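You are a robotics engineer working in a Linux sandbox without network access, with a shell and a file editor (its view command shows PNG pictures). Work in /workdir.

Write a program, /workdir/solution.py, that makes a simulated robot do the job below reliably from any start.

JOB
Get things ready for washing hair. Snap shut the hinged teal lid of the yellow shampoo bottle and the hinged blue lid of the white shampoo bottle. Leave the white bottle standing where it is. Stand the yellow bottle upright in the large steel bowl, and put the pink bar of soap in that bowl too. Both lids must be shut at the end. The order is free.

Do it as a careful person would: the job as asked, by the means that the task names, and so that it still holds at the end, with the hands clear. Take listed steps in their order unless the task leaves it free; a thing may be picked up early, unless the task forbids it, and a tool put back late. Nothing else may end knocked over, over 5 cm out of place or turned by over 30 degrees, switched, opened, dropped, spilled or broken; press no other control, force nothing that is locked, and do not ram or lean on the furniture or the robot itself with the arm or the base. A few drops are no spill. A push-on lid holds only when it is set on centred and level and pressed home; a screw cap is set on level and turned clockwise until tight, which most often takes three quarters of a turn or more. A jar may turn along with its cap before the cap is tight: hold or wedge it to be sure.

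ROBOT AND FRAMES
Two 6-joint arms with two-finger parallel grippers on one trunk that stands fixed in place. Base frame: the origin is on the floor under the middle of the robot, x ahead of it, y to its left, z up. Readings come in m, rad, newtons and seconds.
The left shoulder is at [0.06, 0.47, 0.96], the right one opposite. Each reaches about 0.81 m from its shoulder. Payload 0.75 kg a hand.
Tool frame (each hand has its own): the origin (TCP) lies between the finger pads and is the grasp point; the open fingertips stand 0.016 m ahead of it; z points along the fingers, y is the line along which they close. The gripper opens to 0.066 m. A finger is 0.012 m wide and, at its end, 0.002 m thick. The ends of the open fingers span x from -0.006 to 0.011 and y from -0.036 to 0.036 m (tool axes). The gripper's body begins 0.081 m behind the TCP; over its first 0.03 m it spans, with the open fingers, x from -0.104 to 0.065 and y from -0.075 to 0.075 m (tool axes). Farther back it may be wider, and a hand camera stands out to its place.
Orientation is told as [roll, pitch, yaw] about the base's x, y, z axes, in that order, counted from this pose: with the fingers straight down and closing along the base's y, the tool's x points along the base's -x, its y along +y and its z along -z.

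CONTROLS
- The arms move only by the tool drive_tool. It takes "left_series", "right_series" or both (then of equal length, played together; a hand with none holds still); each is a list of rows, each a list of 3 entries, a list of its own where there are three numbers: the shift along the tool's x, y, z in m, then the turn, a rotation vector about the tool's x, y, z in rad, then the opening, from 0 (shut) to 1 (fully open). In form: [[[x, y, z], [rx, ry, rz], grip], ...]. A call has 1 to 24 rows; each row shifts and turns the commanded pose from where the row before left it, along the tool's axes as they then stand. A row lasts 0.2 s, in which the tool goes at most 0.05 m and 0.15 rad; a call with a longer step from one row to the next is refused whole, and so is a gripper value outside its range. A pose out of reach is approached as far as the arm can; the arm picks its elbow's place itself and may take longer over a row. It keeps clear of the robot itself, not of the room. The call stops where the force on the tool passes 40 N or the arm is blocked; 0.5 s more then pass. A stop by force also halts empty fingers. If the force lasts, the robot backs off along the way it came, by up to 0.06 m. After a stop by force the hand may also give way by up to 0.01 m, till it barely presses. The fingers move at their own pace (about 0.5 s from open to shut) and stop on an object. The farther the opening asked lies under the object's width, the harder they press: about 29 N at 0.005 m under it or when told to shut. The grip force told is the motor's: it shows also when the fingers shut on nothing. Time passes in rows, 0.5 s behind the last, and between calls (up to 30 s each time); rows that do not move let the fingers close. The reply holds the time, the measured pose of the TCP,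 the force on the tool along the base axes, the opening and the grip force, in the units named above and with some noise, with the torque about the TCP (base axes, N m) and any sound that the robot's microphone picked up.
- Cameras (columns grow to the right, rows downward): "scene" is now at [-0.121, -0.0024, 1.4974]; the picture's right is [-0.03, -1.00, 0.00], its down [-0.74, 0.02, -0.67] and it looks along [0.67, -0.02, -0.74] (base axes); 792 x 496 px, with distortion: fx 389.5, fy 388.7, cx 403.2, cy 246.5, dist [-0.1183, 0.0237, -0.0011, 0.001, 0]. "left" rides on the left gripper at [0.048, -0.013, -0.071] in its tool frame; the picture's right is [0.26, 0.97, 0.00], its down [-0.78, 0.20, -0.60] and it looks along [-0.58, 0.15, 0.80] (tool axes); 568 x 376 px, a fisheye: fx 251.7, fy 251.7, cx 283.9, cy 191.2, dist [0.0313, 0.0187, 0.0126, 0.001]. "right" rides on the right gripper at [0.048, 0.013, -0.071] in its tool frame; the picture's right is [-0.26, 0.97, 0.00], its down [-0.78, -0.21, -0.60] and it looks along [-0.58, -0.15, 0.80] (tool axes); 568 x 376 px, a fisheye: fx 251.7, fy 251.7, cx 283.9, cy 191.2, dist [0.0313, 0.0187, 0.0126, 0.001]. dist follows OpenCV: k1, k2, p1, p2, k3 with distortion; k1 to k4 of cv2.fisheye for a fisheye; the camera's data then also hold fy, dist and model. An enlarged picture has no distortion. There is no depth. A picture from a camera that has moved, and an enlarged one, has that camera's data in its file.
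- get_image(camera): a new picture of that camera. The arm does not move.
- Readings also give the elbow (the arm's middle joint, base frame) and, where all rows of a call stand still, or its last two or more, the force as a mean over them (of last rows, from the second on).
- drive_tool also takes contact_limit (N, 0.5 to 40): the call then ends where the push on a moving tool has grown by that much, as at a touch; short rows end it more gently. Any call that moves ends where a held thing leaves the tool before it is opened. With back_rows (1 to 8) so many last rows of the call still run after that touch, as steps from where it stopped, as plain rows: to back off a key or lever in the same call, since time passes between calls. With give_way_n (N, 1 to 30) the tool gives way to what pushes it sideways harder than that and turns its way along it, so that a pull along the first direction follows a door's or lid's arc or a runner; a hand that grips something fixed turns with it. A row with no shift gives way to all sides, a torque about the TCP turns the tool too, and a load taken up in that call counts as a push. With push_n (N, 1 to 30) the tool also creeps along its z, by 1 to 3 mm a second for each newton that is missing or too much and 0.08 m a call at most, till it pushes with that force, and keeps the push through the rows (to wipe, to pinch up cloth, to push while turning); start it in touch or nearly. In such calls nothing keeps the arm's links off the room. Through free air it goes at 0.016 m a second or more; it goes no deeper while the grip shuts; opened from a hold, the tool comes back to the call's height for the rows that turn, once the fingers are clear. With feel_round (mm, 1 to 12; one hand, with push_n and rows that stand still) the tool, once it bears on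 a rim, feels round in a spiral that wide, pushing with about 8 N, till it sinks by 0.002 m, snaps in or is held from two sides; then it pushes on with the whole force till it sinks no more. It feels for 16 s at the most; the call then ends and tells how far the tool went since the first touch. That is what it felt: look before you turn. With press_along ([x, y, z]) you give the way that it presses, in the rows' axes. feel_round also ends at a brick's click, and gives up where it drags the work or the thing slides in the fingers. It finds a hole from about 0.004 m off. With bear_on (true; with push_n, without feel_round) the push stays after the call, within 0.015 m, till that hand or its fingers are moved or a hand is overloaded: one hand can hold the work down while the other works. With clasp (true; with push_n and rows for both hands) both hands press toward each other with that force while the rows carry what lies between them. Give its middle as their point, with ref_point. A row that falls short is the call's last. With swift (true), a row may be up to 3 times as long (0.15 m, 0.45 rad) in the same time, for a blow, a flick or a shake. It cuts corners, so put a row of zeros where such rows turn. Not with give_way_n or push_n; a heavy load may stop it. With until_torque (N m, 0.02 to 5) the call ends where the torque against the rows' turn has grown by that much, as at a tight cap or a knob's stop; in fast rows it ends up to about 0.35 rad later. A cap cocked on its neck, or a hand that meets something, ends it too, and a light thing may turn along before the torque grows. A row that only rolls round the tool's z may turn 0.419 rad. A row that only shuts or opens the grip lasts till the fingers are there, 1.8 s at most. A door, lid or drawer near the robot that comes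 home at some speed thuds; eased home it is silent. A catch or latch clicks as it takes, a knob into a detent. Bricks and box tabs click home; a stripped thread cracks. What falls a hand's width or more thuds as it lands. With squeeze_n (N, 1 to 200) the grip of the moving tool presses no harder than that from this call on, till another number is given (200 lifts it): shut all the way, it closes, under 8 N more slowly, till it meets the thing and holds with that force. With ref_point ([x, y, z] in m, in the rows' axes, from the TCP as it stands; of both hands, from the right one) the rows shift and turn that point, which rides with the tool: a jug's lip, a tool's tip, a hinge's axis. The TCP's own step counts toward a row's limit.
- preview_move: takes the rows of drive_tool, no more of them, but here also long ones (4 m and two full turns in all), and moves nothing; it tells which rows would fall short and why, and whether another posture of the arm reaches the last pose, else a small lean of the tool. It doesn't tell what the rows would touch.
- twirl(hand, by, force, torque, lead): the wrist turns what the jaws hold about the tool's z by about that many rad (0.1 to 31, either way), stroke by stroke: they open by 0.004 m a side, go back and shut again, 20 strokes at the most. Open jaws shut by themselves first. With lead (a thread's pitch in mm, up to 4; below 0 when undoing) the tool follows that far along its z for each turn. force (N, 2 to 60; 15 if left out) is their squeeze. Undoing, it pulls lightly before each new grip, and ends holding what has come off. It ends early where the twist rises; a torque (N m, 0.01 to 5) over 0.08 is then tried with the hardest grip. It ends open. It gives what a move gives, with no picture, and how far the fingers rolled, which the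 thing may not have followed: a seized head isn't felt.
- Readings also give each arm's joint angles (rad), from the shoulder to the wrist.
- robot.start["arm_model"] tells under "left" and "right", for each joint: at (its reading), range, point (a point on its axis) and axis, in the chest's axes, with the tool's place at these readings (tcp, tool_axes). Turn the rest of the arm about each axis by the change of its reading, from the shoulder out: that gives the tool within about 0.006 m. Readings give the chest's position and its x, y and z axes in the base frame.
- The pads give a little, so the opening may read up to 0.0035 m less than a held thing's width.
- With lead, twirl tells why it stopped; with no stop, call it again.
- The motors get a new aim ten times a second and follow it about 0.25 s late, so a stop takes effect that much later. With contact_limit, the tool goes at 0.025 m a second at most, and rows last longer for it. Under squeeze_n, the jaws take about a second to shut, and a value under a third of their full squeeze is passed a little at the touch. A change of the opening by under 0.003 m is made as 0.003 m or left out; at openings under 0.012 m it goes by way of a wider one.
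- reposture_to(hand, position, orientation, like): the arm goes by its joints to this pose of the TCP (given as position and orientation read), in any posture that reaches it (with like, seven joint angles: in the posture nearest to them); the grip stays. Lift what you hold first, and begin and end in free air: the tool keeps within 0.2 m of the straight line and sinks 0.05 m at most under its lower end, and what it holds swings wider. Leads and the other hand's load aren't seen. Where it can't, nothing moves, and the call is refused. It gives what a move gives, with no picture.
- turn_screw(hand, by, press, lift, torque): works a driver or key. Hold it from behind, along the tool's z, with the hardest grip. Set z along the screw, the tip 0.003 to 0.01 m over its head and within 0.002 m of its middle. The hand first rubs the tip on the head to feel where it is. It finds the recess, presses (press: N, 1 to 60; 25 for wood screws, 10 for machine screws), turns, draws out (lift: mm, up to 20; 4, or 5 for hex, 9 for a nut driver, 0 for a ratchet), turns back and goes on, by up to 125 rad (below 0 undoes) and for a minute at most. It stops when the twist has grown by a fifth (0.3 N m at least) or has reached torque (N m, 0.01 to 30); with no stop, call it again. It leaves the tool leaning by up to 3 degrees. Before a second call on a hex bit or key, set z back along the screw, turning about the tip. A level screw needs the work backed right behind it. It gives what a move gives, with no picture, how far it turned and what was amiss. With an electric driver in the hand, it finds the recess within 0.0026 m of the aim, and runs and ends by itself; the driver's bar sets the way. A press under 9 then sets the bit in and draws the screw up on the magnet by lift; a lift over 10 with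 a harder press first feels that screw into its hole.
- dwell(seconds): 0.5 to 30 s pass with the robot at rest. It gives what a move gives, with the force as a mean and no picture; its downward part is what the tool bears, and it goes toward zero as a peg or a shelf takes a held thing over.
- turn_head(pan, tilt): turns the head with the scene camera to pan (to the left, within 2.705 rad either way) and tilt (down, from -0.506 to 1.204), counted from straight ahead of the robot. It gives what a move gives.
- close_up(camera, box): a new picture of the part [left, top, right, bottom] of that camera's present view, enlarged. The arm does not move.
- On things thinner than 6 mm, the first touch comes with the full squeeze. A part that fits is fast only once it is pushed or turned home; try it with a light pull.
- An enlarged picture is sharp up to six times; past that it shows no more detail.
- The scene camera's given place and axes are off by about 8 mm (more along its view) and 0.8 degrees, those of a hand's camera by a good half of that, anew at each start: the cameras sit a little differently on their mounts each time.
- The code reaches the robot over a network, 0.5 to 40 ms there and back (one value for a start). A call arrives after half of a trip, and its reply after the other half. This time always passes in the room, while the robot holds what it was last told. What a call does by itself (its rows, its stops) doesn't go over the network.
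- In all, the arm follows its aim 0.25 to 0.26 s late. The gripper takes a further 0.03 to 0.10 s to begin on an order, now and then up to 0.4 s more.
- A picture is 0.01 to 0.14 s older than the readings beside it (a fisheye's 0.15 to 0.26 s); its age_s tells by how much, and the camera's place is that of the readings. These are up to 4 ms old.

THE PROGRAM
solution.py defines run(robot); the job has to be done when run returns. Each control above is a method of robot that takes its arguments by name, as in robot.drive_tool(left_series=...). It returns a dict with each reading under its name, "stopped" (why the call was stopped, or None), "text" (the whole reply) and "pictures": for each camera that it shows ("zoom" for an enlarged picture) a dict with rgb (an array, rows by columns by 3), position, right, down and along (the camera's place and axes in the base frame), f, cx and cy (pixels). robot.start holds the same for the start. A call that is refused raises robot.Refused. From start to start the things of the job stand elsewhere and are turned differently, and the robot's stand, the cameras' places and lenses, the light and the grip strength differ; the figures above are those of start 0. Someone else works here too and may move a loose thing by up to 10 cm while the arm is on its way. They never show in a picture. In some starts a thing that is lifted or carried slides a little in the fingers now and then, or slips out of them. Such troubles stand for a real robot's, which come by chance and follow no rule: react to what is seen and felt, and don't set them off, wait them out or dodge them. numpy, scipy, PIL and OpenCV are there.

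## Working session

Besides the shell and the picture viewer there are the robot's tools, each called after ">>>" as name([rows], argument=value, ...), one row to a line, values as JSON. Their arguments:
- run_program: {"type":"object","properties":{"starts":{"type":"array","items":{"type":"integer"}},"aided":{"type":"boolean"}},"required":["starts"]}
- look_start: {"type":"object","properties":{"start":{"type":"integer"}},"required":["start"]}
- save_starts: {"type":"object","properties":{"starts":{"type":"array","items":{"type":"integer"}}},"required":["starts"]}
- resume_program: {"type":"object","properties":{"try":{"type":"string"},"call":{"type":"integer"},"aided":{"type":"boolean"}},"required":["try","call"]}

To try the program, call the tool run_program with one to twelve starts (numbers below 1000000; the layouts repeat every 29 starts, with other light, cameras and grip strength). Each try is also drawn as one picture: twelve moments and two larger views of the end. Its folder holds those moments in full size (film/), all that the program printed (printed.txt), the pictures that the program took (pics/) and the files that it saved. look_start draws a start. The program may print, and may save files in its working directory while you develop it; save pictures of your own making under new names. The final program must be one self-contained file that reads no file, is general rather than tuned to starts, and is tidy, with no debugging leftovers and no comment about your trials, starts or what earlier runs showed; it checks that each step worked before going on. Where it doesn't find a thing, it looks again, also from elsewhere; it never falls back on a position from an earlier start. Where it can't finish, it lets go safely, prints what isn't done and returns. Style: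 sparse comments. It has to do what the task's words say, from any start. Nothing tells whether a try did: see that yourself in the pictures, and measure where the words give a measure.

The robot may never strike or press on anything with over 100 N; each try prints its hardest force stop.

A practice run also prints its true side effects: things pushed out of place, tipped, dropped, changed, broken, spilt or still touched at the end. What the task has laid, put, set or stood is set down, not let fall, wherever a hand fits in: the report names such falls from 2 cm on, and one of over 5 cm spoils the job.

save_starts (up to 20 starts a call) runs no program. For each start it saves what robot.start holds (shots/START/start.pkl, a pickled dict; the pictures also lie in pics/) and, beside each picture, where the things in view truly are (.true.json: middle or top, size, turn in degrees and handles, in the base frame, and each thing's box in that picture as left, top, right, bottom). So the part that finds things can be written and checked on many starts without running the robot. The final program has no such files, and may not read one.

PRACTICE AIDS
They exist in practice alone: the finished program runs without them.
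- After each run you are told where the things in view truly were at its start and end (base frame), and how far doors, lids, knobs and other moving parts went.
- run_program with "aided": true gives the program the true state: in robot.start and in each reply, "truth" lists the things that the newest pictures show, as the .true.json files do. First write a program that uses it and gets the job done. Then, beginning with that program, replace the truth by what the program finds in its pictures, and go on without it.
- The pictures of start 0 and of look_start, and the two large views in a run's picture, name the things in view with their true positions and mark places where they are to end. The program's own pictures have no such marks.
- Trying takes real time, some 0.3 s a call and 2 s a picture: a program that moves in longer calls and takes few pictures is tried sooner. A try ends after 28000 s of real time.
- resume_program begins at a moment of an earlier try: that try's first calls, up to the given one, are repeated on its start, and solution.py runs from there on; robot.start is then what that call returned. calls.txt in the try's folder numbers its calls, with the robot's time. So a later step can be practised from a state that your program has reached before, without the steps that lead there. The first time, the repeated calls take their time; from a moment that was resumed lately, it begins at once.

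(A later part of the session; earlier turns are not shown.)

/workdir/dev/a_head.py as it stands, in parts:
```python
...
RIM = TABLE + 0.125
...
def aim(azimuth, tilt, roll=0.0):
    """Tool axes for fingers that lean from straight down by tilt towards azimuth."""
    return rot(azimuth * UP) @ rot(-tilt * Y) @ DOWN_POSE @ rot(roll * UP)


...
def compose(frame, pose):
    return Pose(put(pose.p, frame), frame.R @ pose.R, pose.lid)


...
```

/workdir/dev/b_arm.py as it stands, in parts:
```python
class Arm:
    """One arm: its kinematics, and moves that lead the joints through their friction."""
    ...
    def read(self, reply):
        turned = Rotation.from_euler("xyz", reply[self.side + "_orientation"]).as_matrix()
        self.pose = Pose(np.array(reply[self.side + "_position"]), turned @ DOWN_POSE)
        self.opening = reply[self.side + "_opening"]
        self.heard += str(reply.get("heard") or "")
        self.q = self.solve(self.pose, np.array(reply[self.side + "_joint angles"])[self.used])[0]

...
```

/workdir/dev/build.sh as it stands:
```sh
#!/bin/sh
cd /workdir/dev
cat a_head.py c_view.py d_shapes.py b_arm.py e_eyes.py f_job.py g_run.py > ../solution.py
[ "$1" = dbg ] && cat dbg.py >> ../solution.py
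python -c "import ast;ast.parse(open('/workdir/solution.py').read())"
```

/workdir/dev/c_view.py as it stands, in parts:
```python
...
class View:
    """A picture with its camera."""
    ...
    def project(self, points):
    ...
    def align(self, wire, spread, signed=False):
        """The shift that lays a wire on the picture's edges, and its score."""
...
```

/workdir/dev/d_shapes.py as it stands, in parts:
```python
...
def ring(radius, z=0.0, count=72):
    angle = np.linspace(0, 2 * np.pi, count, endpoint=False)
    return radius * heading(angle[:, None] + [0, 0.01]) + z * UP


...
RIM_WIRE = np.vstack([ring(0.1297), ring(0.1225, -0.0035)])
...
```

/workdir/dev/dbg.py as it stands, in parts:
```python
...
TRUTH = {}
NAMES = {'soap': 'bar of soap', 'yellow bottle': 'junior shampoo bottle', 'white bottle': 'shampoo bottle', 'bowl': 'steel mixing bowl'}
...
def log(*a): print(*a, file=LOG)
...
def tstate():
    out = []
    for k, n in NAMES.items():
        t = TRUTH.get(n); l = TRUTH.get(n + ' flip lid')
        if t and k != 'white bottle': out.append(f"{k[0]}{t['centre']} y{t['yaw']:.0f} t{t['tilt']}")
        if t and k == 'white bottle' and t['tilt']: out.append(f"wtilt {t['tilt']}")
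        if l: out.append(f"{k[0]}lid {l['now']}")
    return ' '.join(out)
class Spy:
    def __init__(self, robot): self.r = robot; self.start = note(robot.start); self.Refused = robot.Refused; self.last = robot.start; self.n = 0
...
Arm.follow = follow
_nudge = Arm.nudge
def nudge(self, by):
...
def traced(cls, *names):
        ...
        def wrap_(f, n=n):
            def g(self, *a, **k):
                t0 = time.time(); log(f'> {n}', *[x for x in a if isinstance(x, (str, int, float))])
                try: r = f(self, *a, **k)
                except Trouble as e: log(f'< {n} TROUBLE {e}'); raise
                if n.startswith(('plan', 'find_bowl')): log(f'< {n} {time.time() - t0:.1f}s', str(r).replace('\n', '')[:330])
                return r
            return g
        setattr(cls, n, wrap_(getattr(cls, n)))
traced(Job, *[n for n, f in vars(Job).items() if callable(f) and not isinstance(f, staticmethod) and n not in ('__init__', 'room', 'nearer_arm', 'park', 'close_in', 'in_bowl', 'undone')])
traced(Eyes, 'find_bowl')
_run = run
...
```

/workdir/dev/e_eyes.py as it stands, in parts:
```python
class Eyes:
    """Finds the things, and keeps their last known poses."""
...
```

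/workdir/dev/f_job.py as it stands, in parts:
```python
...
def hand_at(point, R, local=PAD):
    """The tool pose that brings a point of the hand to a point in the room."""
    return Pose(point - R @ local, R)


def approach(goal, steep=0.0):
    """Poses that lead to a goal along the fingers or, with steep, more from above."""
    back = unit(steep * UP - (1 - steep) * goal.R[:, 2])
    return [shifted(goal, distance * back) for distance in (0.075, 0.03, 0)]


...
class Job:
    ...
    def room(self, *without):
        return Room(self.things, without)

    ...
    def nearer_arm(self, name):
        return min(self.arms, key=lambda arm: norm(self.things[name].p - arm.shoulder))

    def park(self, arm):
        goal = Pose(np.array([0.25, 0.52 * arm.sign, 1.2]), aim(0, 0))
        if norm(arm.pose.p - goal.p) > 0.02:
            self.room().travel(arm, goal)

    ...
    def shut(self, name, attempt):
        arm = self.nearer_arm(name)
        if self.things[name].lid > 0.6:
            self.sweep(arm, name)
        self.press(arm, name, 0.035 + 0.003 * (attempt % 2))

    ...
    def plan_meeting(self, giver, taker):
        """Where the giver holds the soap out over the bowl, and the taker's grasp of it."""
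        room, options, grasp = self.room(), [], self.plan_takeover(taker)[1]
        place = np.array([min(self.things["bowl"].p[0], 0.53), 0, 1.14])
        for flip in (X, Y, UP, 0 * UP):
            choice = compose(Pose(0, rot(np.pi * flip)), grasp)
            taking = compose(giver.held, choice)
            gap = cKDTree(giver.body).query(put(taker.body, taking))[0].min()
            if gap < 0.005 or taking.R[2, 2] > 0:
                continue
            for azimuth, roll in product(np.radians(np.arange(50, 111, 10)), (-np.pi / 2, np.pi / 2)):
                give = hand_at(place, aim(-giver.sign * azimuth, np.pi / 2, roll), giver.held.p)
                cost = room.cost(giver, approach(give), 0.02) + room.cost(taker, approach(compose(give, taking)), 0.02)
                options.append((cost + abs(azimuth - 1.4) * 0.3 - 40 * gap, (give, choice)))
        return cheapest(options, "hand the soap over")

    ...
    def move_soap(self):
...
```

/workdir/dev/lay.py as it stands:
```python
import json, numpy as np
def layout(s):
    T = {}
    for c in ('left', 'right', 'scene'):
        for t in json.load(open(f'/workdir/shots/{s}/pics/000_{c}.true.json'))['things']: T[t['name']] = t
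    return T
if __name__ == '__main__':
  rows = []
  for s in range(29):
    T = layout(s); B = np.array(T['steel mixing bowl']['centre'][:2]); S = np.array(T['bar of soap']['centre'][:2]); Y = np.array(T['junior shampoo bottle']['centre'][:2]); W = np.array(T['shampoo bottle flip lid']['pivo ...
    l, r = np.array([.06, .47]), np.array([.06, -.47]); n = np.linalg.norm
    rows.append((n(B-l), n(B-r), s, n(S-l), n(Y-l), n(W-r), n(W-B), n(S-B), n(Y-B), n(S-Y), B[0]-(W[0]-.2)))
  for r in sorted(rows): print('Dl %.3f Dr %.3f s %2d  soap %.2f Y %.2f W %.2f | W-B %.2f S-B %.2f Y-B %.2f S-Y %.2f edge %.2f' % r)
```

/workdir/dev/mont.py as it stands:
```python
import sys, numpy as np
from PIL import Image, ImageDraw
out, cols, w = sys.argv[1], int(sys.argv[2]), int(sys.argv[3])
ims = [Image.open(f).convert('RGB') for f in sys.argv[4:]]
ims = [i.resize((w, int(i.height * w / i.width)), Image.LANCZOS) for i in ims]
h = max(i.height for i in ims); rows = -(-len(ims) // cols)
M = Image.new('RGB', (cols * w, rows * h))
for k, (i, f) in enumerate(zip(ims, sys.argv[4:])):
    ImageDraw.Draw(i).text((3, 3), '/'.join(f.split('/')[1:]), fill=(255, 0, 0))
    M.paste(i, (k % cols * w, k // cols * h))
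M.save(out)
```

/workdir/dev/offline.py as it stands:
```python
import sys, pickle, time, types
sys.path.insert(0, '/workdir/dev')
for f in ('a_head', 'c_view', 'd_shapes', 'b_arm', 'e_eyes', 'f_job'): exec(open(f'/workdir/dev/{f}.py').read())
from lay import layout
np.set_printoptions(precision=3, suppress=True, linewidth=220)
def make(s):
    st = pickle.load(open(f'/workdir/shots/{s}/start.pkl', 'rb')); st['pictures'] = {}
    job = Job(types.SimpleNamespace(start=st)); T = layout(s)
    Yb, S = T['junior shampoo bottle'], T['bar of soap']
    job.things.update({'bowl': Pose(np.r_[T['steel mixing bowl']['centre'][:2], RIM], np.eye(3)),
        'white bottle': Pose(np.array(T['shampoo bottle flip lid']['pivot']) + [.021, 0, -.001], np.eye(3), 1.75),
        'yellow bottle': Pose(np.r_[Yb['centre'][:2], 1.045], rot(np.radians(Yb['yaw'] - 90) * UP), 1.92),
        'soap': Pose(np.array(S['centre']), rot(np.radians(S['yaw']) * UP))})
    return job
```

```bash
cd /workdir/dev; python - <<'E'
s=open('f_job.py').read()
s=s.replace('''        place = np.array([min(self.things["bowl"].p[0], 0.53), 0, 1.14])
''','')
s=s.replace('''            for azimuth, roll in product(np.radians(np.arange(50, 111, 10)), (-np.pi / 2, np.pi / 2)):
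                give = hand_at(place, aim(-giver.sign * azimuth, np.pi / 2, roll), giver.held.p)
                cost = room.cost(giver, approach(give), 0.02) + room.cost(taker, approach(compose(give, taking)), 0.02)
                options.append((cost + abs(azimuth - 1.4) * 0.3 - 40 * gap, (give, choice)))
''','''            for x, azimuth, roll in product((0.52, 0.48, 0.44), np.radians(np.arange(50, 111, 10)), (-1, 1)):
                place = np.array([x, 0, 1.14])
                give = hand_at(place, aim(-giver.sign * azimuth, np.pi / 2, roll * np.pi / 2), giver.held.p)
                cost = room.cost(giver, approach(give), 0.02) + room.cost(taker, approach(compose(give, taking)), 0.02)
                options.append((cost + 0.3 * abs(azimuth - 1.4) + 5 * abs(x - self.things["bowl"].p[0]) - 40 * gap,
                                (give, choice)))
''')
open('f_job.py','w').write(s)
E
python t_soap.py | tail -10
cat > g_run.py <<'E'
def run(robot):
    job = Job(robot)
    for arm in job.arms: job.park(arm)
    robot.turn_head(pan=0, tilt=0.8)
    ALL = ["bowl", "white bottle", "yellow bottle", "soap"]
    job.eyes.survey(ALL)
    for name in ("white bottle", "yellow bottle"):
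        try: job.shut(name, 0)
        except Trouble as t: print(name, t)
        job.park(job.nearer_arm(name))
        job.eyes.survey(ALL)
    try: job.move_soap()
    except Trouble as t: print(t)
    print(job.eyes.survey(ALL))


E
python - <<'E'
s=open('/workdir/dev/dbg.py').read()
s=s.replace("'close_in', 'in_bowl', 'undone')","'close_in', 'in_bowl', 'undone', 'other', 'plan_lay', 'plan_takeover', 'check_hold')")
s=s.replace("""        if t and k != 'white bottle': out.append(f"{k[0]}{t['centre']} y{t['yaw']:.0f} t{t['tilt']}")
        if t and k == 'white bottle' and t['tilt']: out.append(f"wtilt {t['tilt']}")
        if l: out.append(f"{k[0]}lid {l['now']}")
    return ' '.join(out)
""","""        if t: out.append((k, f"{k[0]}{t['centre']} y{t['yaw']:.0f} t{t['tilt']}"))
        if l: out.append((k + 'l', f"{k[0]}lid {l['now']}"))
    new = [v for k, v in out if SHOWN.get(k) != v]; SHOWN.update(out)
    return ' '.join(new)
SHOWN = {}
""")
s=s.replace("traced(Eyes, 'find_bowl')","""_survey = Eyes.survey
def survey(self, names):
    r = _survey(self, names); b = TRUTH.get(NAMES['bowl'])
    log('  survey: missing', r, 'shift', self.scene_shift, *(('bowl err', np.round((self.things['bowl'].p - b['centre'])[:2] * 1e3)) if b and 'bowl' in self.things else ()), tstate()); return r
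Eyes.survey = survey""")
s=s.replace("str(r).replace('\\n', '')[:330]","' '.join(str(r).replace('array', '').replace('np.float64', '').split())[:260]")
s=s.replace("_nudge = Arm.nudge","""_set_grip = Arm.set_grip
def set_grip(self, g):
    _set_grip(self, g); log(f'  #{self.robot.n} grip', g, self.opening, self.robot.last[self.side + '_grip_force'], tstate())
Arm.set_grip = set_grip
_nudge = Arm.nudge""")
open('/workdir/dev/dbg.py','w').write(s)
E
./build.sh dbg
```

```text
27 D 0.696 0.614 t1 22 st 0 back 3 cl 38 l c 0.96 t2 40 drop 9 gap 0 r 12 sl 18 1.6s 
25 D 0.706 0.639 t1 -0 st 0 back 16 cl 39 r c 0.03 t2 19 drop -2 gap -3 r 8 sl 1 1.8s | tr 20 az -80 80 ql [-1.5 -0.9 -0.2] qr [ 1.7  0.8 -0.3] gap 18
 1 D 0.710 0.605 t1 22 st 0 back 16 cl 32 r c 0.03 t2 19 drop -2 gap -3 r 8 sl 1 1.6s | tr 20 az -80 98 ql [ 1.8  0.8 -0.4] qr [-1.5 -1.2 -0.1] gap 18
13 D 0.728 0.583 t1 -0 st 0 back 22 cl 58 r c 0.03 t2 19 drop -2 gap -3 r 8 sl 1 1.8s | tr 20 az -80 80 ql [ 1.7  0.9 -0.1] qr [ 1.7  0.8 -0.3] gap 18
21 D 0.728 0.661 t1 7 st 0 back 16 cl 26 r c 0.12 t2 28 drop -1 gap -3 r 24 sl 2 1.5s | tr 30 az -80 78 ql [-1.5 -0.9 -0.2] qr [ 1.8  0.8 -0.3] gap 17
18 D 0.729 0.706 t1 -0 st 0 back 22 cl 43 r c 1.62 t2 46 drop 20 gap 5 r 30 sl 24 1.8s | tr 70 az -80 30 ql [ 1.7  0.9 -0.1] qr [ 1.  -0.5  0.6] gap 14
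28 D 0.732 0.637 t1 30 st 1 back 22 cl 20 r c 0.03 t2 19 drop -2 gap -3 r 8 sl 1 1.1s | tr 20 az -80 50 ql [ 1.6  0.9 -0.1] qr [-0.3 -0.3  1.9] gap 11
 4 D 0.737 0.606 t1 -7 st 0 back 22 cl 46 r c 0.03 t2 19 drop -2 gap -3 r 8 sl 1 1.5s | tr 20 az -80 88 ql [ 1.7  0.9 -0.2] qr [ 1.7  1.  -0.2] gap 19
 5 D 0.737 0.416 t1 -0 st 0 back 16 cl 52 r c 0.03 t2 19 drop -2 gap -3 r 8 sl 1 1.9s | tr 20 az -60 100 ql [-0.7 -0.4 -0.9] qr [ 1.7  1.2 -0.2] gap 18
22 D 0.758 0.623 t1 -0 st 0 back 16 cl 39 r c 0.03 t2 19 drop -2 gap -3 r 8 sl 1 1.5s | tr 20 az -80 80 ql [-1.5 -0.9 -0.2] qr [ 1.7  0.8 -0.3] gap 18
```

>>> run_program(starts=[22], aided=true)

```text
start 22: the program ran to its end; ended at 152 s after 114 calls; force stops 0; side effects: none; picture: runs/015_start22/film.png
truly, at the start (base frame, m): shampoo bottle flip lid middle [0.602, -0.34, 1.066], turned to 100.0 degrees (shut 0.0, open 150.0); junior shampoo bottle flip lid middle [0.546, 0.238, 1.064], turned to 110.0 degrees (shut 0.0, open 150.0); junior shampoo bottle middle [0.568, 0.26, 0.947], turned 135.0 degrees; steel mixing bowl middle [0.561, -0.099, 0.912], turned -14.0 degrees; bar of soap middle [0.49, 0.145, 0.865], turned -112.0 degrees; shampoo bottle middle [0.63, -0.34, 0.947], turned 90.0 degrees
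truly, at the end (base frame, m): shampoo bottle flip lid middle [0.63, -0.34, 1.05], turned to -0.0 degrees (shut 0.0, open 150.0); junior shampoo bottle flip lid middle [0.568, 0.26, 1.05], turned to -0.0 degrees (shut 0.0, open 150.0); junior shampoo bottle middle [0.568, 0.26, 0.947], turned 135.0 degrees; steel mixing bowl middle [0.561, -0.099, 0.912], turned -14.0 degrees; bar of soap middle [0.566, -0.09, 0.869], turned -142.0 degrees
truly, parts that move: shampoo bottle flip lid turns from 0 (shut) to 150 (open) degrees: 100 at the start, -0 to 100 on the way, -0 at the end; junior shampoo bottle flip lid turns from 0 (shut) to 150 (open) degrees: 110 at the start, -0 to 110 on the way, -0 at the end; right table drawer slides from 0 (shut) to 320 (open) mm: 0 at the start, 0 to 0 on the way, 0 at the end; left bulb wall of the blue bottle slides from 0 (shut) to 4 (open) mm: -0 at the start, -0 to -0 on the way, -0 at the end; right bulb wall of the blue bottle slides from 0 (shut) to 4 (open) mm: -0 at the start, -0 to -0 on the way, -0 at the end; left table drawer slides from 0 (shut) to 320 (open) mm: 0 at the start, 0 to 0 on the way, 0 at the end; left bulb wall of the serum bottle slides from 0 (shut) to 4 (open) mm: -0 at the start, -0 to -0 on the way, -0 at the end; right bulb wall of the serum bottle slides from 0 (shut) to 4 (open) mm: -0 at the start, -0 to -0 on the way, -0 at the end
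[]
```

```bash
cd /workdir; sed -n '/> move_soap/,$p' runs/015_start22/log.txt | cut -c1-220; ls runs/015_start22/pics | grep png | tail -14 | tr '\n' ' '
```

```text
> move_soap
> plan_soap
< plan_soap 1.2s (Pose(p=([ 0.016, -0. , 0.008]), R=([[ 1., -0., 0.], [-0., -1., 0.], [ 0., 0., -1.]]), lid=0.0), 0, True)
  #73 l t=88.7 to [0.493 0.161 0.951] err [ 3.3  2.1 -3.3] 0.5d F [-14.  11.  -1.] q [ 0.93 -0.01  1.53 -1.32] dq 0.01 op 0.0658 
  fit18 soap q=1.00 p [0.491 0.152 0.866] yaw 64 up [ 1.5 -7.5] lid 0 moved [ 3.3  6.5 -2.1] | err [0.7 7.1 1.1] -3.9d lid 0 0.0s
  #75 l t=90.3 to [0.498 0.166 0.904] err [-2.2  3.5 -1.3] 0.9d F [ 4. -4.  6.] q [ 1.06 -0.    1.41 -1.41] dq 0.01 op 0.0658 
  #76 l t=91.4 to [0.498 0.166 0.904] err [-1.1  0.  -0.5] 0.4d F [-17.  13.  -1.] q [ 1.05  0.    1.4  -1.42] dq 0.01 op 0.0658 
  fit19 soap q=1.00 p [0.491 0.151 0.867] yaw 64 up [ 3.2 -5.7] lid 0 moved [ 0.1 -1.3  1. ] | err [0.7 5.8 2.1] -4.4d lid 0 0.0s
  #78 l t=92.9 to [0.498 0.165 0.875] err [ 0.5 -0.5  0.6] 0.2d F [ 5. -2.  6.] q [ 1.09  0.    1.33 -1.42] dq 0.00 op 0.0658 
> grasp soap
  #79 grip 0.0 0.0524 30.2 s[0.489, 0.145, 0.865] y-112 t0
  #80 l t=96.1 to [0.498 0.165 0.95 ] err [-1.5 -2.  -2.3] 0.7d F [-0.  2. -9.] q [ 0.91 -0.    1.56 -1.42] dq 0.01 op 0.0524 s[0.487, 0.144, 0.938] y-112 t1
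  fit20 soap q=0.99 p [0.488 0.147 0.935] yaw 64 up [ 7.7 -3.7] lid 0 moved [-0.6 -2.1 -4.5] | err [ 1.3  2.9 -2.7] -3.5d lid 0 0.0s
> hand_over
> plan_meeting
< plan_meeting 0.4s (Pose(p=([0.535, 0.015, 1.14 ]), R=([[ 0.985, 0. , 0.174], [ 0.174, -0. , -0.985], [-0. , 1. , -0. ]]), lid=0.0), Pose(p=([-0.016, -0. , -0.009]), R=([[-0.94 , 0. , 0.342], [ 0. , -1. , 0. ], [ 0.342,
  #83 l t=104.2 to [0.535 0.016 1.14 ] err [-0.6  5.3 -3.1] 0.7d F [-11.   6.  -1.] q [ 1.15 -1.47 -0.89 -0.18] dq 0.02 op 0.0524 s[0.516, 0.011, 1.145] y-168 t90
  fit21 soap q=0.94 p [0.519 0.005 1.138] yaw 8 up [-7.9 55.6] lid 0 moved [-0.1 -0.6  1.5] | err [ 3.1 -6.1 -7.1] -3.9d lid 0 0.0s
  #86 r t=112.5 to [ 0.488 -0.078  1.122] err [-1.8  4.5 -1.3] 0.9d F [-1.  0.  5.] q [ 1.64 -1.05 -1.07  2.56] dq 0.02 op 0.0658 s[0.517, 0.011, 1.144] y-168 t90
  fit22 soap q=0.99 p [ 0.528 -0.     1.148] yaw 13 up [-11.2  55.3] lid 0 moved [ 8.4 -5.   9.7] | err [ 10.5 -11.    3.5] 1.1d lid 0 0.0s
  #88 r t=114.3 to [ 0.509 -0.041  1.145] err [ 1.8 -0.9  0.5] 0.5d F [-17. -11.  -1.] q [ 1.35 -1.25 -0.98  2.95] dq 0.01 op 0.0658 
  fit23 soap q=0.99 p [ 0.523 -0.001  1.149] yaw 13 up [-12.   55.4] lid 0 moved [-4.6 -0.9  1.2] | err [  5.9 -11.9   4.7] 1.1d lid 0 0.0s
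  #90 r t=115.6 to [ 0.509 -0.013  1.149] err [-0.6 -0.8 -0.2] 0.5d F [-16. -11.  -2.] q [ 1.26 -1.27 -0.93  2.93] dq 0.01 op 0.0658 s[0.517, 0.011, 1.143] y-168 t90
> grasp soap
  #91 grip 0.0 0.0515 30.5 s[0.518, 0.011, 1.143] y-168 t90
  #92 grip 1.0 0.0658 0.0 s[0.518, 0.012, 1.142] y-168 t90
  #93 l t=120.3 to [0.523 0.1   1.136] err [ 0.4 -0.6  2.7] 0.8d F [ 20. -10.   1.] q [ 1.42 -1.42 -1.03 -0.3 ] dq 0.02 op 0.0658 
  #95 l t=128.6 to [0.25 0.52 1.2 ] err [-4.6 -0.6  0.1] 1.4d F [-2. -0.  2.] q [ 1.5   0.02  2.08 -0.26] dq 0.02 op 0.0658 s[0.518, 0.012, 1.14] y-168 t90
  fit24 soap q=0.93 p [0.526 0.005 1.145] yaw 10 up [-8.8 56.1] lid 0 moved [ 2.8  5.8 -3.8] | err [ 7.8 -7.1  4.9] -2.0d lid 0 0.0s
> lay_soap
  #98 r t=136.0 to [ 0.524 -0.126  1.035] err [-0.6  3.3 -1. ] 0.9d F [-19. -14.  -9.] q [ 0.68  0.01  1.52 -0.  ] dq 0.01 op 0.0521 s[0.539, -0.109, 1.02] y-143 t172
  fit25 soap q=0.99 p [ 0.538 -0.112  1.021] yaw 35 up [-1.3 -0.1] lid 0 moved [-2.9  1.7  1.3] | err [-0.6 -2.9  0.7] -2.3d lid 0 0.0s
  #100 r t=138.1 to [ 0.546 -0.109  0.973] err [ 0.9 -0.8 -0. ] 0.5d F [-17. -14.  -4.] q [ 0.7  -0.01  1.39 -0.  ] dq 0.01 op 0.0521 s[0.563, -0.096, 0.959] y-143 t171
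  fit26 soap q=0.67 p [ 0.562 -0.099  0.959] yaw 34 up [-0.5 -0.9] lid 0 moved [ 0.2  0.5 -0.1] | err [-0.6 -3.  -0.1] -2.7d lid 0 0.0s
  #102 r t=139.9 to [ 0.55  -0.106  0.905] err [-1.9  1.2 -3.4] 0.6d F [-2. -0.  3.] q [ 0.86  0.01  1.2  -0.  ] dq 0.01 op 0.0521 s[0.564, -0.09, 0.888] y-142 t172
  #103 r t=141.5 to [ 0.55  -0.106  0.88 ] err [1.2 0.3 3.6] 0.1d F [4. 4. 7.] q [ 0.9  -0.    1.14 -0.  ] dq 0.02 op 0.0521 s[0.567, -0.091, 0.87] y-142 t171
> release
  #104 grip 1.0 0.0661 0.1 s[0.566, -0.09, 0.869] y-142 t169
  #105 r t=144.9 to [ 0.546 -0.109  0.973] err [ 0.6 -0.   0.1] 0.3d F [ 1.  1. -8.] q [ 0.68 -0.    1.41  0.  ] dq 0.01 op 0.0661 
  #107 r t=146.5 to [ 0.524 -0.125  1.034] err [0.6 0.2 2.8] 0.4d F [ 1.  1. -9.] q [ 0.69  0.    1.51 -0.  ] dq 0.01 op 0.0661 
  #109 r t=151.3 to [ 0.25 -0.52  1.2 ] err [-3.  -1.4 -1. ] 0.8d F [7. 0. 6.] q [ 1.51  0.01  2.06 -0.27] dq 0.02 op 0.0661 
  fit27 white bottle q=1.00 p [ 0.625 -0.339  1.044] yaw -3 up [ 2.9 -2.5] lid 5 moved [-1.7  0.9 -0.3] | err [-5.7  1.4 -1.5] -3.3d lid -0.0 0.0s
  fit28 yellow bottle q=0.80 p [0.569 0.26  1.044] yaw 46 up [ 1.1 -0. ] lid 4 moved [-2.5 -0.9  0.5] | err [ 0.4  0.4 -1.3] 0.9d lid -0.0 0.1s
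  fit29 soap q=0.56 p [ 0.581 -0.095  0.867] yaw 68 up [-9.3 -5. ] lid 0 moved [13.4  1.2 -1.2] | err [15.4 -4.6 -2.2] 29.9d lid 0 0.0s
  survey: missing [] shift [-0.004  0.004  0.01 ] bowl err [-3.  0.] 
096_left.png 100_left.png 104_right.png 106_right.png 115_right.png 119_right.png 121_right.png 127_right.png 129_right.png 132_scene.png 133_zoom.png 134_zoom.png 135_zoom.png 136_zoom.png 
```

View /workdir/runs/015_start22/film.png

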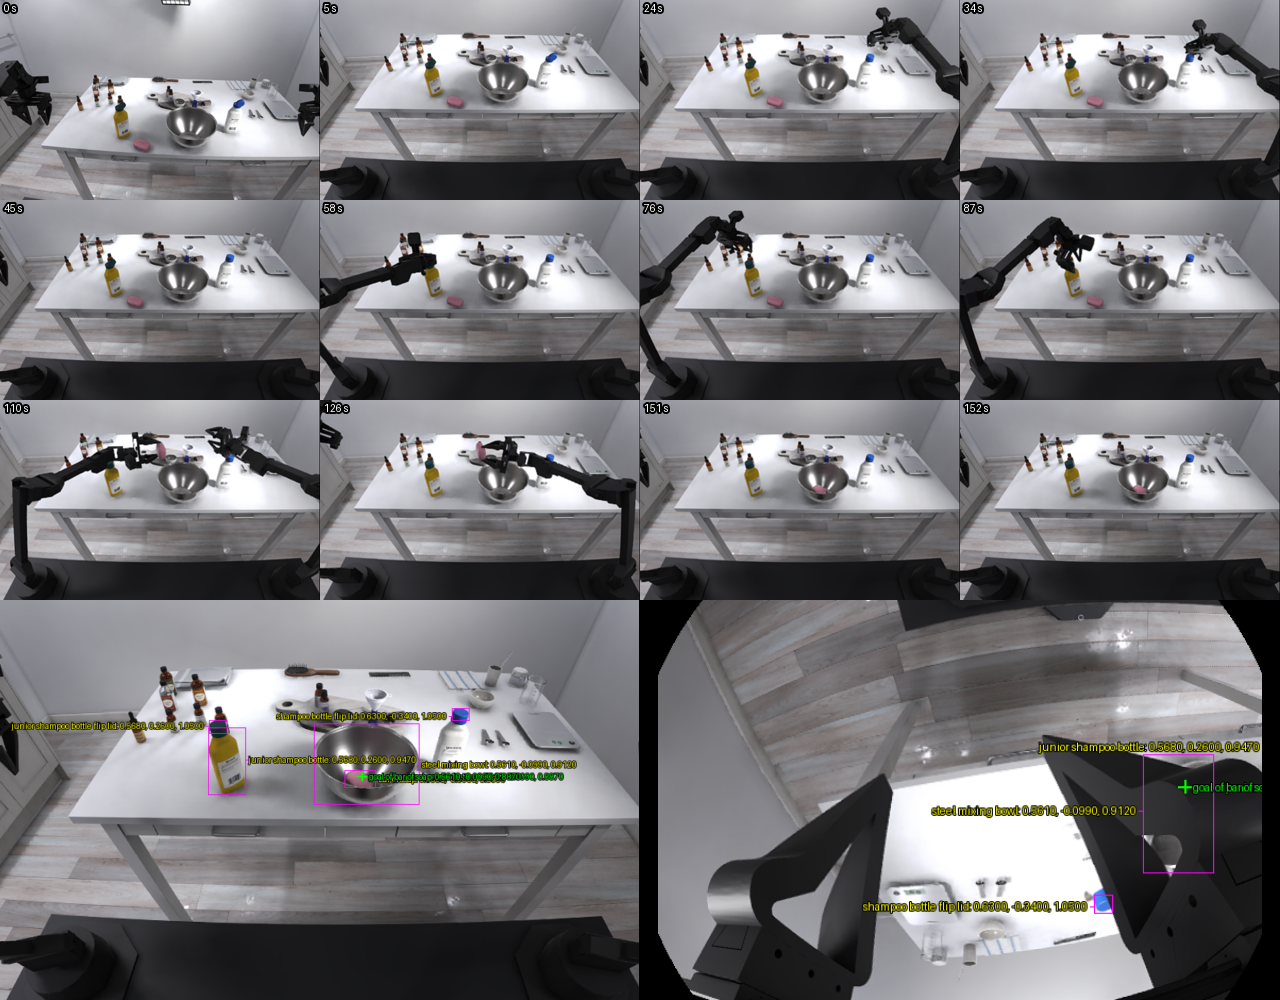

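```bash
cd /workdir; R=runs/015_start22; python dev/mont.py m.png 3 520 $R/fit23.jpg $R/fit25.jpg $R/fit26.jpg $R/pics/127_right.png $R/pics/129_right.png $R/fit29.jpg
```

```text
(no output)
```

View /workdir/m.png

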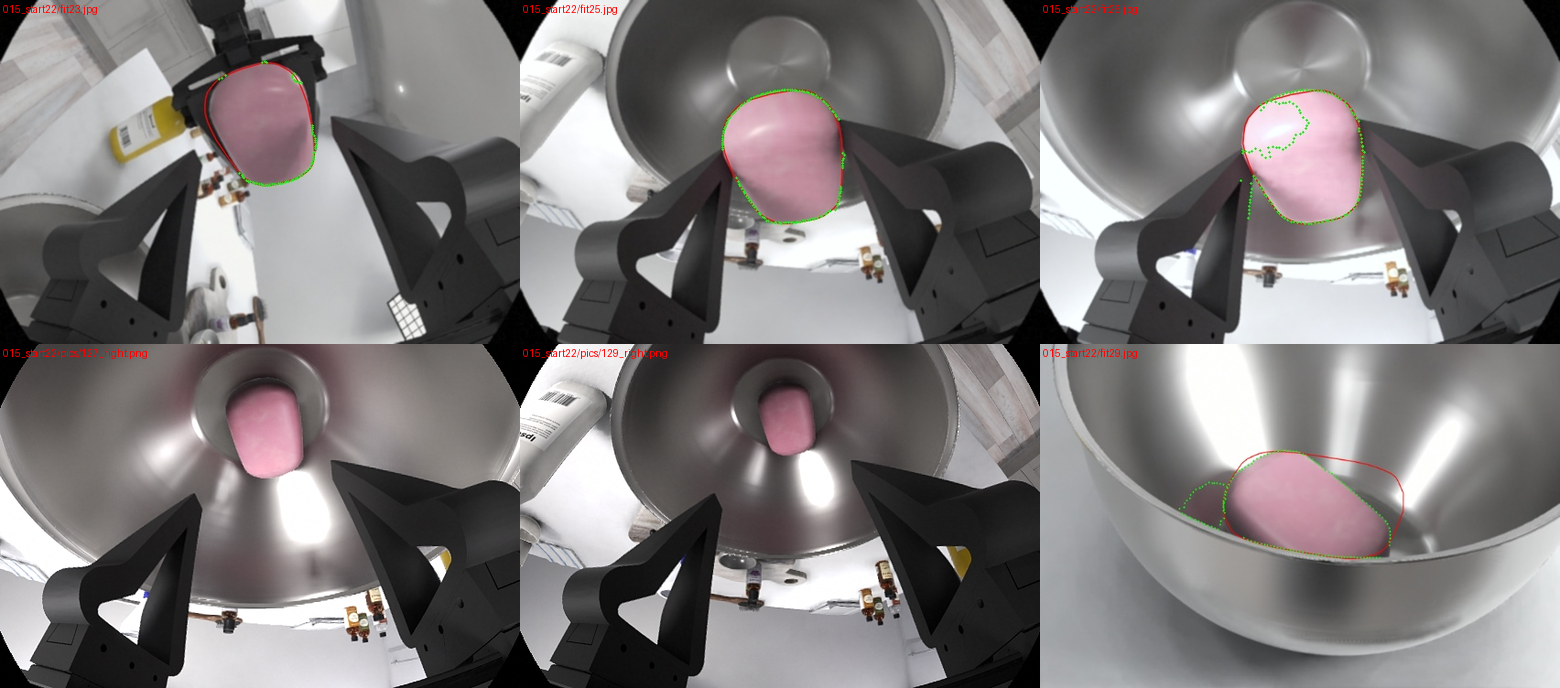

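```bash
cd /workdir/dev; cat ../runs/015_start22/pics/129_right.json | head -c 700; cat > t_rim.py <<'E'
exec(open('/workdir/dev/offline.py').read())
import json
def load(path):
    d=json.load(open(path+'.json')); d['rgb']=cv2.imread(path+'.png')[:,:,::-1]; return d
R='/workdir/runs/015_start22/pics/'; c=np.array([.561,-.099,RIM]); ims=[]
for n in ('119_right','129_right','127_right'):
    v=View(load(R+n))
    for off in ([0,0,0],[.012,-.012,.008],[-.015,.012,-.008]):
        t0=time.time(); sh,sc=v.align(RIM_WIRE+c+off,.02); print(n,((sh+off)*1e3).round(1),sc.round(2),round(time.time()-t0,1))
    im=(np.clip(v.rgb,0,1)**.7*255).astype(np.uint8)[:,:,::-1].copy()
    for u in v.project(np.vstack([RIM_WIRE[:,0],ring(.056,-.121)[:,0]])+c+off+sh): cv2.circle(im,tuple(np.round(u).astype(int)),1,(0,0,255),-1)
    ims.append(im)
cv2.imwrite('/workdir/m.png',np.hstack(ims))
E
python t_rim.py
```

```text
{"position": [0.4642, -0.1543, 1.0912], "right": [-0.3817, 0.9213, 0.0733], "down": [0.584, 0.179, 0.7918], "along": [0.7164, 0.345, -0.6064], "f": 251.7, "cx": 283.9, "cy": 191.2, "fy": 251.7, "dist": [0.0313, 0.0187, 0.0126, 0.001], "model": "fisheye", "age_s": 0.177}119_right [ 1.5  5.8 -6.5] 0.37 0.1
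119_right [ 1.   5.9 -6.1] 0.37 0.1
119_right [-2.9  5.9 -7.9] 0.35 0.1
129_right [-0.3  5.5 -7.2] 0.36 0.1
129_right [-0.2  5.5 -7.3] 0.36 0.1
129_right [ 0.2  5.4 -7.6] 0.35 0.1
127_right [  7.5   4.2 -11.7] 0.26 0.1
127_right [  5.8   6.  -10.9] 0.26 0.1
127_right [ 11.1  10.7 -12. ] 0.24 0.1
```

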